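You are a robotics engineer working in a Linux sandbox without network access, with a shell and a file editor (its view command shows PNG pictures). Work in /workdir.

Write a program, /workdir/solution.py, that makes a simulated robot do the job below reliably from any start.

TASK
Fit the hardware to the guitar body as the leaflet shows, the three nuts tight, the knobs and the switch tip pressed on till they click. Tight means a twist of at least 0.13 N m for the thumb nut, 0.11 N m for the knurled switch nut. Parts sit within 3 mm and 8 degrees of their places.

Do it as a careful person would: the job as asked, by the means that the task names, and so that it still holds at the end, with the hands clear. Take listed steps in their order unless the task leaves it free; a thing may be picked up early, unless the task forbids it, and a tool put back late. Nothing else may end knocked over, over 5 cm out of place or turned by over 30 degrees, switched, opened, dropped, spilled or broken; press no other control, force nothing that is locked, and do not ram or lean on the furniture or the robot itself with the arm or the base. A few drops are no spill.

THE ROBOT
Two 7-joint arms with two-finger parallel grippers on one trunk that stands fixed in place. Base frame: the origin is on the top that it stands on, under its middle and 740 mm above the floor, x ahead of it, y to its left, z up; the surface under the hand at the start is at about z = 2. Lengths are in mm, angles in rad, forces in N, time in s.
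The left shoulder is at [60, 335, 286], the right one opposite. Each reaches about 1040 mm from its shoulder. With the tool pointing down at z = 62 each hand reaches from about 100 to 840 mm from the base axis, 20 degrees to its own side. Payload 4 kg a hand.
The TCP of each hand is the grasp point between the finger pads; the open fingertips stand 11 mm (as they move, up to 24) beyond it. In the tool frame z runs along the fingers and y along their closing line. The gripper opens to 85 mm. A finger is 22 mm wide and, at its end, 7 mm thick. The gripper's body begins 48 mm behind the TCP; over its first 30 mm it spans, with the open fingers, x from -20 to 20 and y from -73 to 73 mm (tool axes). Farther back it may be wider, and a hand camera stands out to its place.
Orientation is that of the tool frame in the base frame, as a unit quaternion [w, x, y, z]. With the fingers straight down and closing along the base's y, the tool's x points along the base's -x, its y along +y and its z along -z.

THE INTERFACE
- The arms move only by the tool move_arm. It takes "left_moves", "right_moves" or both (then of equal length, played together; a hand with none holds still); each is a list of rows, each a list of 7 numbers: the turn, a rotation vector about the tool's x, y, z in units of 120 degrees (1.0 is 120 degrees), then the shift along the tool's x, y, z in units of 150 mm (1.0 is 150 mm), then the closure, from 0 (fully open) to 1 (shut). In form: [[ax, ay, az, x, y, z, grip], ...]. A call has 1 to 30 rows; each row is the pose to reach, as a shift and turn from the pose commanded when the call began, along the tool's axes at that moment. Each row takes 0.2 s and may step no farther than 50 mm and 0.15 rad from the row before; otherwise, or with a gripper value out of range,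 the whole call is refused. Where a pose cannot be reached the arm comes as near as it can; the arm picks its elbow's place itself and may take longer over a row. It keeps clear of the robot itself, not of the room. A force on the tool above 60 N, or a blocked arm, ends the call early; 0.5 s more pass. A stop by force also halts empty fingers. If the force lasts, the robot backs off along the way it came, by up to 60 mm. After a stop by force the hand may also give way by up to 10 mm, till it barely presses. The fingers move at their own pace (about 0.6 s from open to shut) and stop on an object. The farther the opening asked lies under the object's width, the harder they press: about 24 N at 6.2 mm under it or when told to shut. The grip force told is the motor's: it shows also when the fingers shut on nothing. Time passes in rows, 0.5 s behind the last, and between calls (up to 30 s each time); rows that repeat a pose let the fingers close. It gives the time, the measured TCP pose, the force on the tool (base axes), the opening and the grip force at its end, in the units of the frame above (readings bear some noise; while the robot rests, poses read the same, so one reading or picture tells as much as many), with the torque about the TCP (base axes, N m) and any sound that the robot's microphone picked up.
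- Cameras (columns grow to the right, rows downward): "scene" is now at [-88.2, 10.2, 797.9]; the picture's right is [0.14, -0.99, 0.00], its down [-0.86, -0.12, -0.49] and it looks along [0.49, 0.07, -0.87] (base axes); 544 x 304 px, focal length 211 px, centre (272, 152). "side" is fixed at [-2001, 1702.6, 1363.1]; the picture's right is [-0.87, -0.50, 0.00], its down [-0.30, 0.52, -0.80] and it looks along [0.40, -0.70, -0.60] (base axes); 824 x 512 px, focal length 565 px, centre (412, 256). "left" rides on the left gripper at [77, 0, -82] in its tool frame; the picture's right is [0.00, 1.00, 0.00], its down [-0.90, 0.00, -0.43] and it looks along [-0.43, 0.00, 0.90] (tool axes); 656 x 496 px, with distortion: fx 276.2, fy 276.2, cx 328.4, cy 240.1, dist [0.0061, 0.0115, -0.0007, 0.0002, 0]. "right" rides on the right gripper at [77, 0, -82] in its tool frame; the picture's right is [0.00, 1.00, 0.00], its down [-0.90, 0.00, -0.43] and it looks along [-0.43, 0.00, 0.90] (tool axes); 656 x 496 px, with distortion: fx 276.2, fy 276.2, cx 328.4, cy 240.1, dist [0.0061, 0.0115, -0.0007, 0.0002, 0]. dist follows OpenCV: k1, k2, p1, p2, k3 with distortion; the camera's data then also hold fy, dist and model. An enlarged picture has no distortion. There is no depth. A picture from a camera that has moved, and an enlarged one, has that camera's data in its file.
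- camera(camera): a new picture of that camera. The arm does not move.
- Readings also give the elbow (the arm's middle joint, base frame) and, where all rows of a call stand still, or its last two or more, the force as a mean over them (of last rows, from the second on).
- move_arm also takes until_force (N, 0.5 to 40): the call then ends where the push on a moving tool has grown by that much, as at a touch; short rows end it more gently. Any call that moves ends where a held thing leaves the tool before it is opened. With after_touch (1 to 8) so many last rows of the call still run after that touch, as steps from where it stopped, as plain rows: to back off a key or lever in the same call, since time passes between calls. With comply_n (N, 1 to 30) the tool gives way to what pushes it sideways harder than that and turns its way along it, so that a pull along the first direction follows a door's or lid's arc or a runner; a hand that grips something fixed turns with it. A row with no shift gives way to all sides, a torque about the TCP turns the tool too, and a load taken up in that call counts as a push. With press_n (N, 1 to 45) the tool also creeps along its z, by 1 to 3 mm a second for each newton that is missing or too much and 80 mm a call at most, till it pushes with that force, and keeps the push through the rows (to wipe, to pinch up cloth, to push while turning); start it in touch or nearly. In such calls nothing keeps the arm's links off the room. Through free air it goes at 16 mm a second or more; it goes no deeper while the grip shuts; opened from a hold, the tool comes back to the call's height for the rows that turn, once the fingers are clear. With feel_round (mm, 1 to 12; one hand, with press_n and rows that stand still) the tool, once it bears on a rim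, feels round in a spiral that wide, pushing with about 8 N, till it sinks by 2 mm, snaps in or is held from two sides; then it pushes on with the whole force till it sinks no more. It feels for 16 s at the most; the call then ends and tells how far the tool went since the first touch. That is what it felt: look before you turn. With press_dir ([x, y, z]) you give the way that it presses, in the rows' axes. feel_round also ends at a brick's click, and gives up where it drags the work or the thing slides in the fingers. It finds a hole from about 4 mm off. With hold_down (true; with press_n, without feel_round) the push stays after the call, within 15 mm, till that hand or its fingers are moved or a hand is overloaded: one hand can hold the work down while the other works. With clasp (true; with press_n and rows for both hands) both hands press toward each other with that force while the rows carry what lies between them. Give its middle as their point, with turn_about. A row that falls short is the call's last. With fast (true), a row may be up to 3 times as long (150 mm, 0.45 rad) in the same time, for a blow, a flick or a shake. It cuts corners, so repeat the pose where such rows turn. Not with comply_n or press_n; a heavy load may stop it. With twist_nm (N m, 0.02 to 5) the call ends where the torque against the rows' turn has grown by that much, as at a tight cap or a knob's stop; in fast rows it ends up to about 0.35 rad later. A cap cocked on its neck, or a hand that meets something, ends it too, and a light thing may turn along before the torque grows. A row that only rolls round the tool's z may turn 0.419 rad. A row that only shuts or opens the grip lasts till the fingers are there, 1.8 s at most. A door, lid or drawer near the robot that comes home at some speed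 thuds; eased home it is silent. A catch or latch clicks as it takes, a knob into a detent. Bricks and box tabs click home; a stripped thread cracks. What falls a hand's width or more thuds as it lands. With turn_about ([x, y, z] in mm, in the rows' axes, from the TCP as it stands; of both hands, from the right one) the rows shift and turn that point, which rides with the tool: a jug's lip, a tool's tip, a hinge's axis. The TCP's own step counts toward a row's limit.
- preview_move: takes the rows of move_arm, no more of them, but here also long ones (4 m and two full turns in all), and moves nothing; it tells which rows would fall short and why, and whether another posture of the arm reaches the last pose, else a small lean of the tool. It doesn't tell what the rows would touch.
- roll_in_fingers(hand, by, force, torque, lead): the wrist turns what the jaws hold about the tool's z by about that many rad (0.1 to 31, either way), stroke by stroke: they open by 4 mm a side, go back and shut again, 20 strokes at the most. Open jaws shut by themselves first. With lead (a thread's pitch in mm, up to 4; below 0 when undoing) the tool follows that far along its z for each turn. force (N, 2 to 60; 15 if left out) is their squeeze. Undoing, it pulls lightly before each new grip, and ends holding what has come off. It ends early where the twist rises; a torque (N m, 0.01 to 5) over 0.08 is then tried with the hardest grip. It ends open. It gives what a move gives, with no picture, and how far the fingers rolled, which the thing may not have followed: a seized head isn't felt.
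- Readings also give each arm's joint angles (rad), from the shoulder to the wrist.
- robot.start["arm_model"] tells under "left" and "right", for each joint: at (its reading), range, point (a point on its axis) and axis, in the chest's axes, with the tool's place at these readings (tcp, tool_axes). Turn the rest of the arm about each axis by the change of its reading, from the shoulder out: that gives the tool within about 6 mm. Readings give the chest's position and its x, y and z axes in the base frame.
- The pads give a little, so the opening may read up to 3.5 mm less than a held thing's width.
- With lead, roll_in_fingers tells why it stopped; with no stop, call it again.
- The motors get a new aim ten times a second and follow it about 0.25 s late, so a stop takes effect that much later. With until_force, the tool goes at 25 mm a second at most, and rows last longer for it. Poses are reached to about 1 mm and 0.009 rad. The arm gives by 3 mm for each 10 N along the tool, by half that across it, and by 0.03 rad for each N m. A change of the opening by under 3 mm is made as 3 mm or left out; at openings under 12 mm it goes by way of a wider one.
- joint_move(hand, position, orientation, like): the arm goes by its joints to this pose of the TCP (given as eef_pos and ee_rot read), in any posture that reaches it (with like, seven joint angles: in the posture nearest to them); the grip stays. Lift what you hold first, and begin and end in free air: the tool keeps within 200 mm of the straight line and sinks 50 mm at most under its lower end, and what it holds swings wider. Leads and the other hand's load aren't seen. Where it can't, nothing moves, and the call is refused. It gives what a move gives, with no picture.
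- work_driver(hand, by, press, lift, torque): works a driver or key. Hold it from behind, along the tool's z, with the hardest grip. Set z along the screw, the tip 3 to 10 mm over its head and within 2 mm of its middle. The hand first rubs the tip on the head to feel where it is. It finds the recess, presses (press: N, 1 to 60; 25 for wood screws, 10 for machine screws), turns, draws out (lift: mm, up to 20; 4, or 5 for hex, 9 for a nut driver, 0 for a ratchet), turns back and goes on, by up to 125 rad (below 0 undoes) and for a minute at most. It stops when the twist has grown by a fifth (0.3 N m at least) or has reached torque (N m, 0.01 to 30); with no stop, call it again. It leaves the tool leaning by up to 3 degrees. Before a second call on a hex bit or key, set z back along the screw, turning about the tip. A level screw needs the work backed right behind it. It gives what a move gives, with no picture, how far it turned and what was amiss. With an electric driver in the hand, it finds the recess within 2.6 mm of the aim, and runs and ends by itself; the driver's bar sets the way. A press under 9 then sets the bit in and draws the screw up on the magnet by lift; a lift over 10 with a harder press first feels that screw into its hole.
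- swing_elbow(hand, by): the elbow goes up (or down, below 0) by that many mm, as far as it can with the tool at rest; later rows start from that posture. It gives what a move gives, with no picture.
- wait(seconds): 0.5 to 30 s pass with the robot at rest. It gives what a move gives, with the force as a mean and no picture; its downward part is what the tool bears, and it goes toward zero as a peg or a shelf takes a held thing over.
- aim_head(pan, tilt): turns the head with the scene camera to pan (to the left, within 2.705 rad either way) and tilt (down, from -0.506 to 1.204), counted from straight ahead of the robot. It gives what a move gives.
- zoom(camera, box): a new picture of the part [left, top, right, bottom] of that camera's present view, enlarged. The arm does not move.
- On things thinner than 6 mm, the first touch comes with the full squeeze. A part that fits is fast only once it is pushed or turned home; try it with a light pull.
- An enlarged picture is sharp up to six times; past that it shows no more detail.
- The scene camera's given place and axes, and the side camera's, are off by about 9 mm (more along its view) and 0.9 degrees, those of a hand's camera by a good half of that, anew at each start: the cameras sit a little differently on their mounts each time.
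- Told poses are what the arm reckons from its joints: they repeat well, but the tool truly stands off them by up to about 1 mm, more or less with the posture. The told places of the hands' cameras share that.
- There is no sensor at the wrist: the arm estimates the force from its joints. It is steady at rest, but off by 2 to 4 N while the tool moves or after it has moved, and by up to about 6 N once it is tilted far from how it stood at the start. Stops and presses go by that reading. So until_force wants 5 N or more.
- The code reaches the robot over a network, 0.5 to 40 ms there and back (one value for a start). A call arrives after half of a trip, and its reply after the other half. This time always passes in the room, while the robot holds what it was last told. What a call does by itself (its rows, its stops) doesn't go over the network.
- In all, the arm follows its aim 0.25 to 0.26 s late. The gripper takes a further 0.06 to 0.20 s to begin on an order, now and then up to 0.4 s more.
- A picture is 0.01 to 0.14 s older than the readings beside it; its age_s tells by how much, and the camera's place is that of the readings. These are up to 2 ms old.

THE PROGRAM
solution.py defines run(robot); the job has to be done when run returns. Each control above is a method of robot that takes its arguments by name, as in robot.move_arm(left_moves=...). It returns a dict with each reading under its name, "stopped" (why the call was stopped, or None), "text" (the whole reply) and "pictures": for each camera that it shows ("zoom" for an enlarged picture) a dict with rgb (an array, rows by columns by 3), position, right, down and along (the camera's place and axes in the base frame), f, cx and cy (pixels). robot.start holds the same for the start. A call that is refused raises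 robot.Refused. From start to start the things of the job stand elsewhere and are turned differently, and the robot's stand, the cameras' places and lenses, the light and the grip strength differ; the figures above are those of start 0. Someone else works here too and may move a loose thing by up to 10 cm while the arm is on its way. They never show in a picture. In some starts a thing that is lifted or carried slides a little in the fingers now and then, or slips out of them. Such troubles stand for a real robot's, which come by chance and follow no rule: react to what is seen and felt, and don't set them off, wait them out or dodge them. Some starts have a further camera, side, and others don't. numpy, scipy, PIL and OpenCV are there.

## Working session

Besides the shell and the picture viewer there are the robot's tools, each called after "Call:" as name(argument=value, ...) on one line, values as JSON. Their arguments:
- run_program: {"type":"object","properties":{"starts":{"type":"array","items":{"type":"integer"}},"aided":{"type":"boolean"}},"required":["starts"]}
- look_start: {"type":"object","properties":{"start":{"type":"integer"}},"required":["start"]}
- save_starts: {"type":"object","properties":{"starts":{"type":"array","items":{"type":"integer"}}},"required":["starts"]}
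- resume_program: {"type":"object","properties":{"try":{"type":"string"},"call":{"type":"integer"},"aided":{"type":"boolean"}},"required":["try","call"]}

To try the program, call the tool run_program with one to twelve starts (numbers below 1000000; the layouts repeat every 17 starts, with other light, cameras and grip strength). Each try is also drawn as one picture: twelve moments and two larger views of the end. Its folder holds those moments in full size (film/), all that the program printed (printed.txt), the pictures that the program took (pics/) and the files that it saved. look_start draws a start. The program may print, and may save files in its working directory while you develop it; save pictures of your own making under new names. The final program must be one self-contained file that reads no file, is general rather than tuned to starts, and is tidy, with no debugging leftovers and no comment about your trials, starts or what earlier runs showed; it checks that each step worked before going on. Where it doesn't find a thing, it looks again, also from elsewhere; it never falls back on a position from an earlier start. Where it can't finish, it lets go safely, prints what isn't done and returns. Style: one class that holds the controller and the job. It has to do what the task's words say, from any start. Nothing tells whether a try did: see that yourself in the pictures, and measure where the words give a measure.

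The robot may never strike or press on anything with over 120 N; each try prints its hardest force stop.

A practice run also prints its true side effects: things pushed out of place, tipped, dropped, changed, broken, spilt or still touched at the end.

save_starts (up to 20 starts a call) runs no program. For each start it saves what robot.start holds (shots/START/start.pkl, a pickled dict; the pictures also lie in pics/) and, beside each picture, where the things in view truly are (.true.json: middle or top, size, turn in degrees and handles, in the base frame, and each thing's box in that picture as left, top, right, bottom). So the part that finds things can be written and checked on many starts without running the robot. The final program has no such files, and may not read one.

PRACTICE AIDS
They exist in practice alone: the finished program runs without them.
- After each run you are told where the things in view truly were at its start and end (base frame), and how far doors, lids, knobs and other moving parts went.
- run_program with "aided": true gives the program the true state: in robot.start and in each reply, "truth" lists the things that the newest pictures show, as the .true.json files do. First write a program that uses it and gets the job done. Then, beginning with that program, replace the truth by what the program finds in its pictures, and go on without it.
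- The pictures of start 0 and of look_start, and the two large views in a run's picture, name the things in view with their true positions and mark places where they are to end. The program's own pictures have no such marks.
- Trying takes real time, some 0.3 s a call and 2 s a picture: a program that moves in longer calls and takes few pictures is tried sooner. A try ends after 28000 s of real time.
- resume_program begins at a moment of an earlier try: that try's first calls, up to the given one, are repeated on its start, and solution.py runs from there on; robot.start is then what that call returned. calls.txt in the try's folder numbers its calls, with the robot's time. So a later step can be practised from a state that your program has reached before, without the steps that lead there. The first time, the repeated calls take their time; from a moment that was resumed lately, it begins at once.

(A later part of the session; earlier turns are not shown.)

```bash
cd /workdir/dev; grep -h -A2 "^ *bear_down" ../runs/01[234]_start*/log.txt | grep -vE "bear_down|^--" | sed -E 's/.*-> //; s/M\[[^]]*\]//' | cut -c1-420 | head -36; grep -h "^   inspected\|  inspected" ../runs/01[24]_start*/log.txt | cut -c1-200 | head -40
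```

```text
t1031.2 [372.3, -86.0, 96.1] F[1.9, 2.0, 5.5]  w4.0 STOP=None {'the right tool went since the first touch': [2.0, -13.2, 12.8]}
      TEXT right joints allow a turn about the tool's z of: [3.491, -4.887] | the right tool went since the first touch: [2.0, -13.2, 12.8]
t587.7 [429.7, 89.4, 79.3] F[-0.3, 1.3, 1.1]  w17.6 STOP=stopped in row 6 (right hand): it sank and bears again, or is held from two sides; the commande {'the right tool went since the first touch': [-1.0, -0.7, -0.3], 'stopped in row 6 (right hand)': 'it sank and bears again, or is held from two sides; the commanded pose is now the measured one'}
      TEXT the right tool went since the first touch: [-1.0, -0.7, -0.3] | stopped in row 6 (right hand): it sank and bears again, or is held from two sides; the commanded pose is now the measured one
t1559.1 [196.7, 280.6, 78.0] F[1.5, -1.0, -0.3]  w21.6 STOP=stopped in row 6 (left hand): it sank and bears again, or is held from two sides; the commanded {'the left tool went since the first touch': [-2.6, 1.6, -10.8], 'stops so far': '1, the hardest at 60 N', 'stopped in row 6 (left hand)': 'it sank and bears again, or is held from two sides; the commanded pose is now the measured one'}
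      TEXT the left tool went since the first touch: [-2.6, 1.6, -10.8] | stops so far: 1, the hardest at 60 N | stopped in row 6 (left hand): it sank and bears again, or is held from two sides; the commanded pose is now the measured one
t386.8 [322.4, 20.0, 91.2] F[-0.8, -0.6, 0.6]  w18.1 STOP=stopped in row 6 (left hand): it sank and bears again, or is held from two sides; the commanded {'the left tool went since the first touch': [-0.4, 0.6, -0.3], 'stopped in row 6 (left hand)': 'it sank and bears again, or is held from two sides; the commanded pose is now the measured one'}
      TEXT the left tool went since the first touch: [-0.4, 0.6, -0.3] | stopped in row 6 (left hand): it sank and bears again, or is held from two sides; the commanded pose is now the measured one
t646.5 [405.0, 15.6, 92.1] F[0.1, 0.5, 1.6]  w17.8 STOP=stopped in row 6 (right hand): it sank and bears again, or is held from two sides; the commande {'the right tool went since the first touch': [-0.2, -0.3, -0.3], 'stopped in row 6 (right hand)': 'it sank and bears again, or is held from two sides; the commanded pose is now the measured one'}
      TEXT the right tool went since the first touch: [-0.2, -0.3, -0.3] | stopped in row 6 (right hand): it sank and bears again, or is held from two sides; the commanded pose is now the measured one
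t884.3 [267.3, -28.5, 76.2] F[-0.3, -0.8, 4.3]  w21.5 STOP=stopped in row 6 (right hand): it sank and bears again, or is held from two sides; the commande {'the right tool went since the first touch': [-0.3, -2.0, -9.9], 'stopped in row 6 (right hand)': 'it sank and bears again, or is held from two sides; the commanded pose is now the measured one'}
      TEXT the right tool went since the first touch: [-0.3, -2.0, -9.9] | stopped in row 6 (right hand): it sank and bears again, or is held from two sides; the commanded pose is now the measured one
t448.7 [370.6, 114.2, 72.6] F[2.7, 1.6, 8.0]  w20.0 STOP=None {'the left tool went since the first touch': [-1.1, 0.1, -0.7]}
      TEXT the left tool went since the first touch: [-1.1, 0.1, -0.7]
t568.5 [405.3, 114.7, 93.0] F[0.1, -0.7, -1.8]  w17.7 STOP=stopped in row 6 (left hand): it sank and bears again, or is held from two sides; the commanded {'the left tool went since the first touch': [-0.3, 1.0, 0.1], 'stopped in row 6 (left hand)': 'it sank and bears again, or is held from two sides; the commanded pose is now the measured one'}
      TEXT the left tool went since the first touch: [-0.3, 1.0, 0.1] | stopped in row 6 (left hand): it sank and bears again, or is held from two sides; the commanded pose is now the measured one
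t627.1 [328.6, 168.0, 72.2] F[-0.3, -0.5, 0.6]  w17.6 STOP=stopped in row 6 (left hand): it sank and bears again, or is held from two sides; the commanded {'the left tool went since the first touch': [-0.4, 0.4, -12.3], 'stopped in row 6 (left hand)': 'it sank and bears again, or is held from two sides; the commanded pose is now the measured one'}
      TEXT the left tool went since the first touch: [-0.4, 0.4, -12.3] | stopped in row 6 (left hand): it sank and bears again, or is held from two sides; the commanded pose is now the measured one
t1212.1 [400.8, 168.5, 72.5] F[1.1, -0.3, 1.0]  w17.6 STOP=stopped in row 6 (left hand): it sank and bears again, or is held from two sides; the commanded {'the left tool went since the first touch': [-1.6, 0.3, 0.2], 'stopped in row 6 (left hand)': 'it sank and bears again, or is held from two sides; the commanded pose is now the measured one'}
      TEXT the left tool went since the first touch: [-1.6, 0.3, 0.2] | stopped in row 6 (left hand): it sank and bears again, or is held from two sides; the commanded pose is now the measured one
t1874.7 [257.5, 263.9, 78.3] F[-0.8, -0.2, -0.4]  w21.6 STOP=stopped in row 6 (left hand): it sank and bears again, or is held from two sides; the commanded {'the left tool went since the first touch': [-0.4, -0.1, -9.3], 'stopped in row 6 (left hand)': 'it sank and bears again, or is held from two sides; the commanded pose is now the measured one'}
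      TEXT the left tool went since the first touch: [-0.4, -0.1, -9.3] | stopped in row 6 (left hand): it sank and bears again, or is held from two sides; the commanded pose is now the measured one
t473.9 [220.9, 143.2, 77.4] F[0.7, 0.3, 3.1]  w21.6 STOP=stopped in row 6 (right hand): it sank and bears again, or is held from two sides; the commande {'the right tool went since the first touch': [-0.3, -0.3, -9.3], 'stopped in row 6 (right hand)': 'it sank and bears again, or is held from two sides; the commanded pose is now the measured one'}
      TEXT the right tool went since the first touch: [-0.3, -0.3, -9.3] | stopped in row 6 (right hand): it sank and bears again, or is held from two sides; the commanded pose is now the measured one
t542.9 [247.2, 207.6, 77.0] F[0.1, 0.5, -0.2]  w21.6 STOP=stopped in row 6 (left hand): it sank and bears again, or is held from two sides; the commanded {'the left tool went since the first touch': [-0.8, 0.3, -10.7], 'heard': 'snap', 'stopped in row 6 (left hand)': 'it sank and bears again, or is held from two sides; the commanded pose is now the measured one'}
      TEXT the left tool went since the first touch: [-0.8, 0.3, -10.7] | heard: snap | stopped in row 6 (left hand): it sank and bears again, or is held from two sides; the commanded pose is now the measured one
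t616.0 [259.1, 111.5, 76.1] F[1.0, 0.0, 2.2]  w21.6 STOP=stopped in row 6 (left hand): it sank and bears again, or is held from two sides; the commanded {'the left tool went since the first touch': [-0.2, 0.3, -9.3], 'stopped in row 6 (left hand)': 'it sank and bears again, or is held from two sides; the commanded pose is now the measured one'}
      TEXT the left tool went since the first touch: [-0.2, 0.3, -9.3] | stopped in row 6 (left hand): it sank and bears again, or is held from two sides; the commanded pose is now the measured one
t1031.2 [435.9, -63.5, 80.3] F[-3.5, -1.1, 2.4]  w18.7 STOP=stopped in row 6 (right hand): it sank and bears again, or is held from two sides; the commande {'the right tool went since the first touch': [-1.2, -1.2, -0.1], 'stopped in row 6 (right hand)': 'it sank and bears again, or is held from two sides; the commanded pose is now the measured one'}
      TEXT the right tool went since the first touch: [-1.2, -1.2, -0.1] | stopped in row 6 (right hand): it sank and bears again, or is held from two sides; the commanded pose is now the measured one
t525.5 [309.0, 211.9, 91.9] F[2.4, -0.3, 2.0]  w17.8 STOP=stopped in row 6 (left hand): it sank and bears again, or is held from two sides; the commanded {'the left tool went since the first touch': [-0.1, -0.2, -0.5], 'stopped in row 6 (left hand)': 'it sank and bears again, or is held from two sides; the commanded pose is now the measured one'}
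      TEXT the left tool went since the first touch: [-0.1, -0.2, -0.5] | stopped in row 6 (left hand): it sank and bears again, or is held from two sides; the commanded pose is now the measured one
t799.8 [391.6, 211.2, 91.4] F[3.1, -1.2, 1.4]  w17.8 STOP=stopped in row 6 (left hand): it sank and bears again, or is held from two sides; the commanded {'the left tool went since the first touch': [0.5, 0.1, -1.2], 'stopped in row 6 (left hand)': 'it sank and bears again, or is held from two sides; the commanded pose is now the measured one'}
      TEXT the left tool went since the first touch: [0.5, 0.1, -1.2] | stopped in row 6 (left hand): it sank and bears again, or is held from two sides; the commanded pose is now the measured one
t1041.2 [259.3, 161.6, 76.8] F[1.6, -0.7, 4.5]  w21.5 STOP=stopped in row 6 (left hand): it sank and bears again, or is held from two sides; the commanded {'the left tool went since the first touch': [0.0, 0.4, -8.9], 'stopped in row 6 (left hand)': 'it sank and bears again, or is held from two sides; the commanded pose is now the measured one'}
      TEXT the left tool went since the first touch: [0.0, 0.4, -8.9] | stopped in row 6 (left hand): it sank and bears again, or is held from two sides; the commanded pose is now the measured one
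   inspected [0.802 [0.36 0.03 0.27] 0.005] TRUE [365.0, 24.0, 45.0] yaw-90.0 T0 z[32.0, 58.0] home [365.03  24.42  43.85]
   inspected [0.382 [2.01 0.1  5.17] 0.038] TRUE [365.0, -80.0, 53.0] yaw90.0 T29 z[32.0, 73.0] home [365.11 -74.18  44.12]
   inspected [0.745 [-0.35 -0.29 -0.25] 0.007] TRUE [365.0, 24.0, 50.0] yaw90.0 T0 z[46.0, 54.0] home [365.16  23.99  48.96]
   inspected [0.799 [0.31 0.34 0.8 ] 0.004] TRUE [365.0, 24.0, 45.0] yaw90.0 T0 z[32.0, 58.0] home [364.83  24.8   44.18]
   inspected [0.789 [0.17 0.47 0.39] 0.007] TRUE [365.0, -74.0, 45.0] yaw-90.0 T0 z[32.0, 58.0] home [364.86 -74.45  44.07]
   inspected [0.753 [-0.1  -0.16 -0.5 ] 0.005] TRUE [365.0, 24.0, 50.0] yaw-90.0 T0 z[46.0, 54.0] home [364.62  23.53  49.3 ]
   inspected [0.778 [ 0.2   0.09 -0.81] 0.007] TRUE [431.0, 90.0, 47.0] yaw-115.0 T0 z[46.0, 48.0] home [430.57  90.34  46.67]
   inspected [0.598 [ 0.87 -1.   -0.19] 0.02] TRUE [430.0, 89.0, 52.0] yaw-83.0 T0 z[48.0, 56.0] home [431.13  90.8   51.81]
   inspected [0.758 [ 0.19  0.08 -2.69] 0.005]  home [430.25  89.72  70.15]
   inspected [0.819 [ 0.04  0.05 -0.84] 0.006] TRUE [364.0, 17.0, 53.0] yaw87.0 T0 z[46.0, 60.0] home [363.95  17.77  53.06]
   inspected [0.651 [-0.11 -0.16  0.43] 0.009] TRUE [323.0, 19.0, 66.0] yaw55.0 T0 z[60.0, 72.0] home [322.93  19.89  65.53]
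   inspected [0.591 [ 0.27 -0.3  -0.04] 0.004] TRUE [404.0, 15.0, 66.0] yaw71.0 T0 z[60.0, 72.0] home [405.04  15.63  65.29]
   inspected [0.591 [-0.05  0.09 -1.37] 0.008] TRUE [269.0, -25.0, 57.0] yaw39.0 T0 z[49.0, 66.0] home [269.34 -24.83  57.56]
   inspected [0.806 [-0.59 -1.02  0.1 ] 0.007] TRUE [364.0, 114.0, 53.0] yaw-90.0 T0 z[46.0, 60.0] home [364.2  113.97  52.45]
   inspected [0.607 [-0.5   0.5   0.27] 0.01] TRUE [406.0, 114.0, 66.0] yaw160.0 T0 z[60.0, 72.0] home [404.05 114.13  65.2 ]
   inspected [0.647 [ 0.11 -0.57  2.55] 0.007] TRUE [328.0, 168.0, 48.0] yaw-154.0 T0 z[32.0, 64.0] home [327.96 167.44  45.88]
   inspected [0.65 [ 0.16 -0.35  2.72] 0.006] TRUE [402.0, 168.0, 48.0] yaw-132.0 T0 z[32.0, 64.0] home [401.82 168.07  45.45]
   inspected [0.626 [-0.54  0.21 -1.04] 0.002] TRUE [257.0, 264.0, 57.0] yaw-4.0 T0 z[49.0, 66.0] home [256.54 263.53  57.92]
   inspected [0.594 [-0.04  0.44  0.09] 0.005] TRUE [221.0, 144.0, 57.0] yaw14.0 T0 z[49.0, 66.0] home [221.08 143.53  57.01]
   inspected [0.605 [-0.28  0.44 -0.93] 0.001] TRUE [244.0, 209.0, 57.0] yaw167.0 T0 z[49.0, 66.0] home [243.09 209.78  58.22]
   inspected [0.589 [ 0.3  -0.03 -0.89] 0.014] TRUE [259.0, 111.0, 57.0] yaw-20.0 T0 z[49.0, 66.0] home [258.03 111.49  58.53]
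   inspected [0.773 [-0.17  0.09 -0.29] 0.006] TRUE [436.0, -62.0, 47.0] yaw-76.0 T0 z[46.0, 48.0] home [436.3  -62.65  46.34]
   inspected [0.64 [ 0.31 -0.54  5.61] 0.022] TRUE [436.0, -63.0, 58.0] yaw-87.0 T0 z[54.0, 62.0] home [436.31 -62.78  51.52]
   inspected [0.591 [ 0.02  0.13 -0.79] 0.003] TRUE [203.0, 135.0, 57.0] yaw70.0 T0 z[49.0, 66.0] home [202.21 134.63  57.73]
   inspected [0.671 [ 0.18 -0.33  0.5 ] 0.007] TRUE [308.0, 212.0, 66.0] yaw-175.0 T0 z[60.0, 72.0] home [307.9  212.35  65.63]
   inspected [0.601 [-0.15 -0.47  0.27] 0.006] TRUE [390.0, 212.0, 66.0] yaw-166.0 T0 z[60.0, 72.0] home [389.66 211.36  65.57]
   inspected [0.656 [ 0.01 -0.25 -0.99] 0.01] TRUE [256.0, 165.0, 57.0] yaw99.0 T0 z[49.0, 66.0] home [255.93 164.57  57.78]
   inspected [0.58 [-0.02  0.02 -0.66] 0.004] TRUE [125.0, -116.0, 57.0] yaw-146.0 T0 z[49.0, 66.0] home [ 125.   -116.73   58.11]
```

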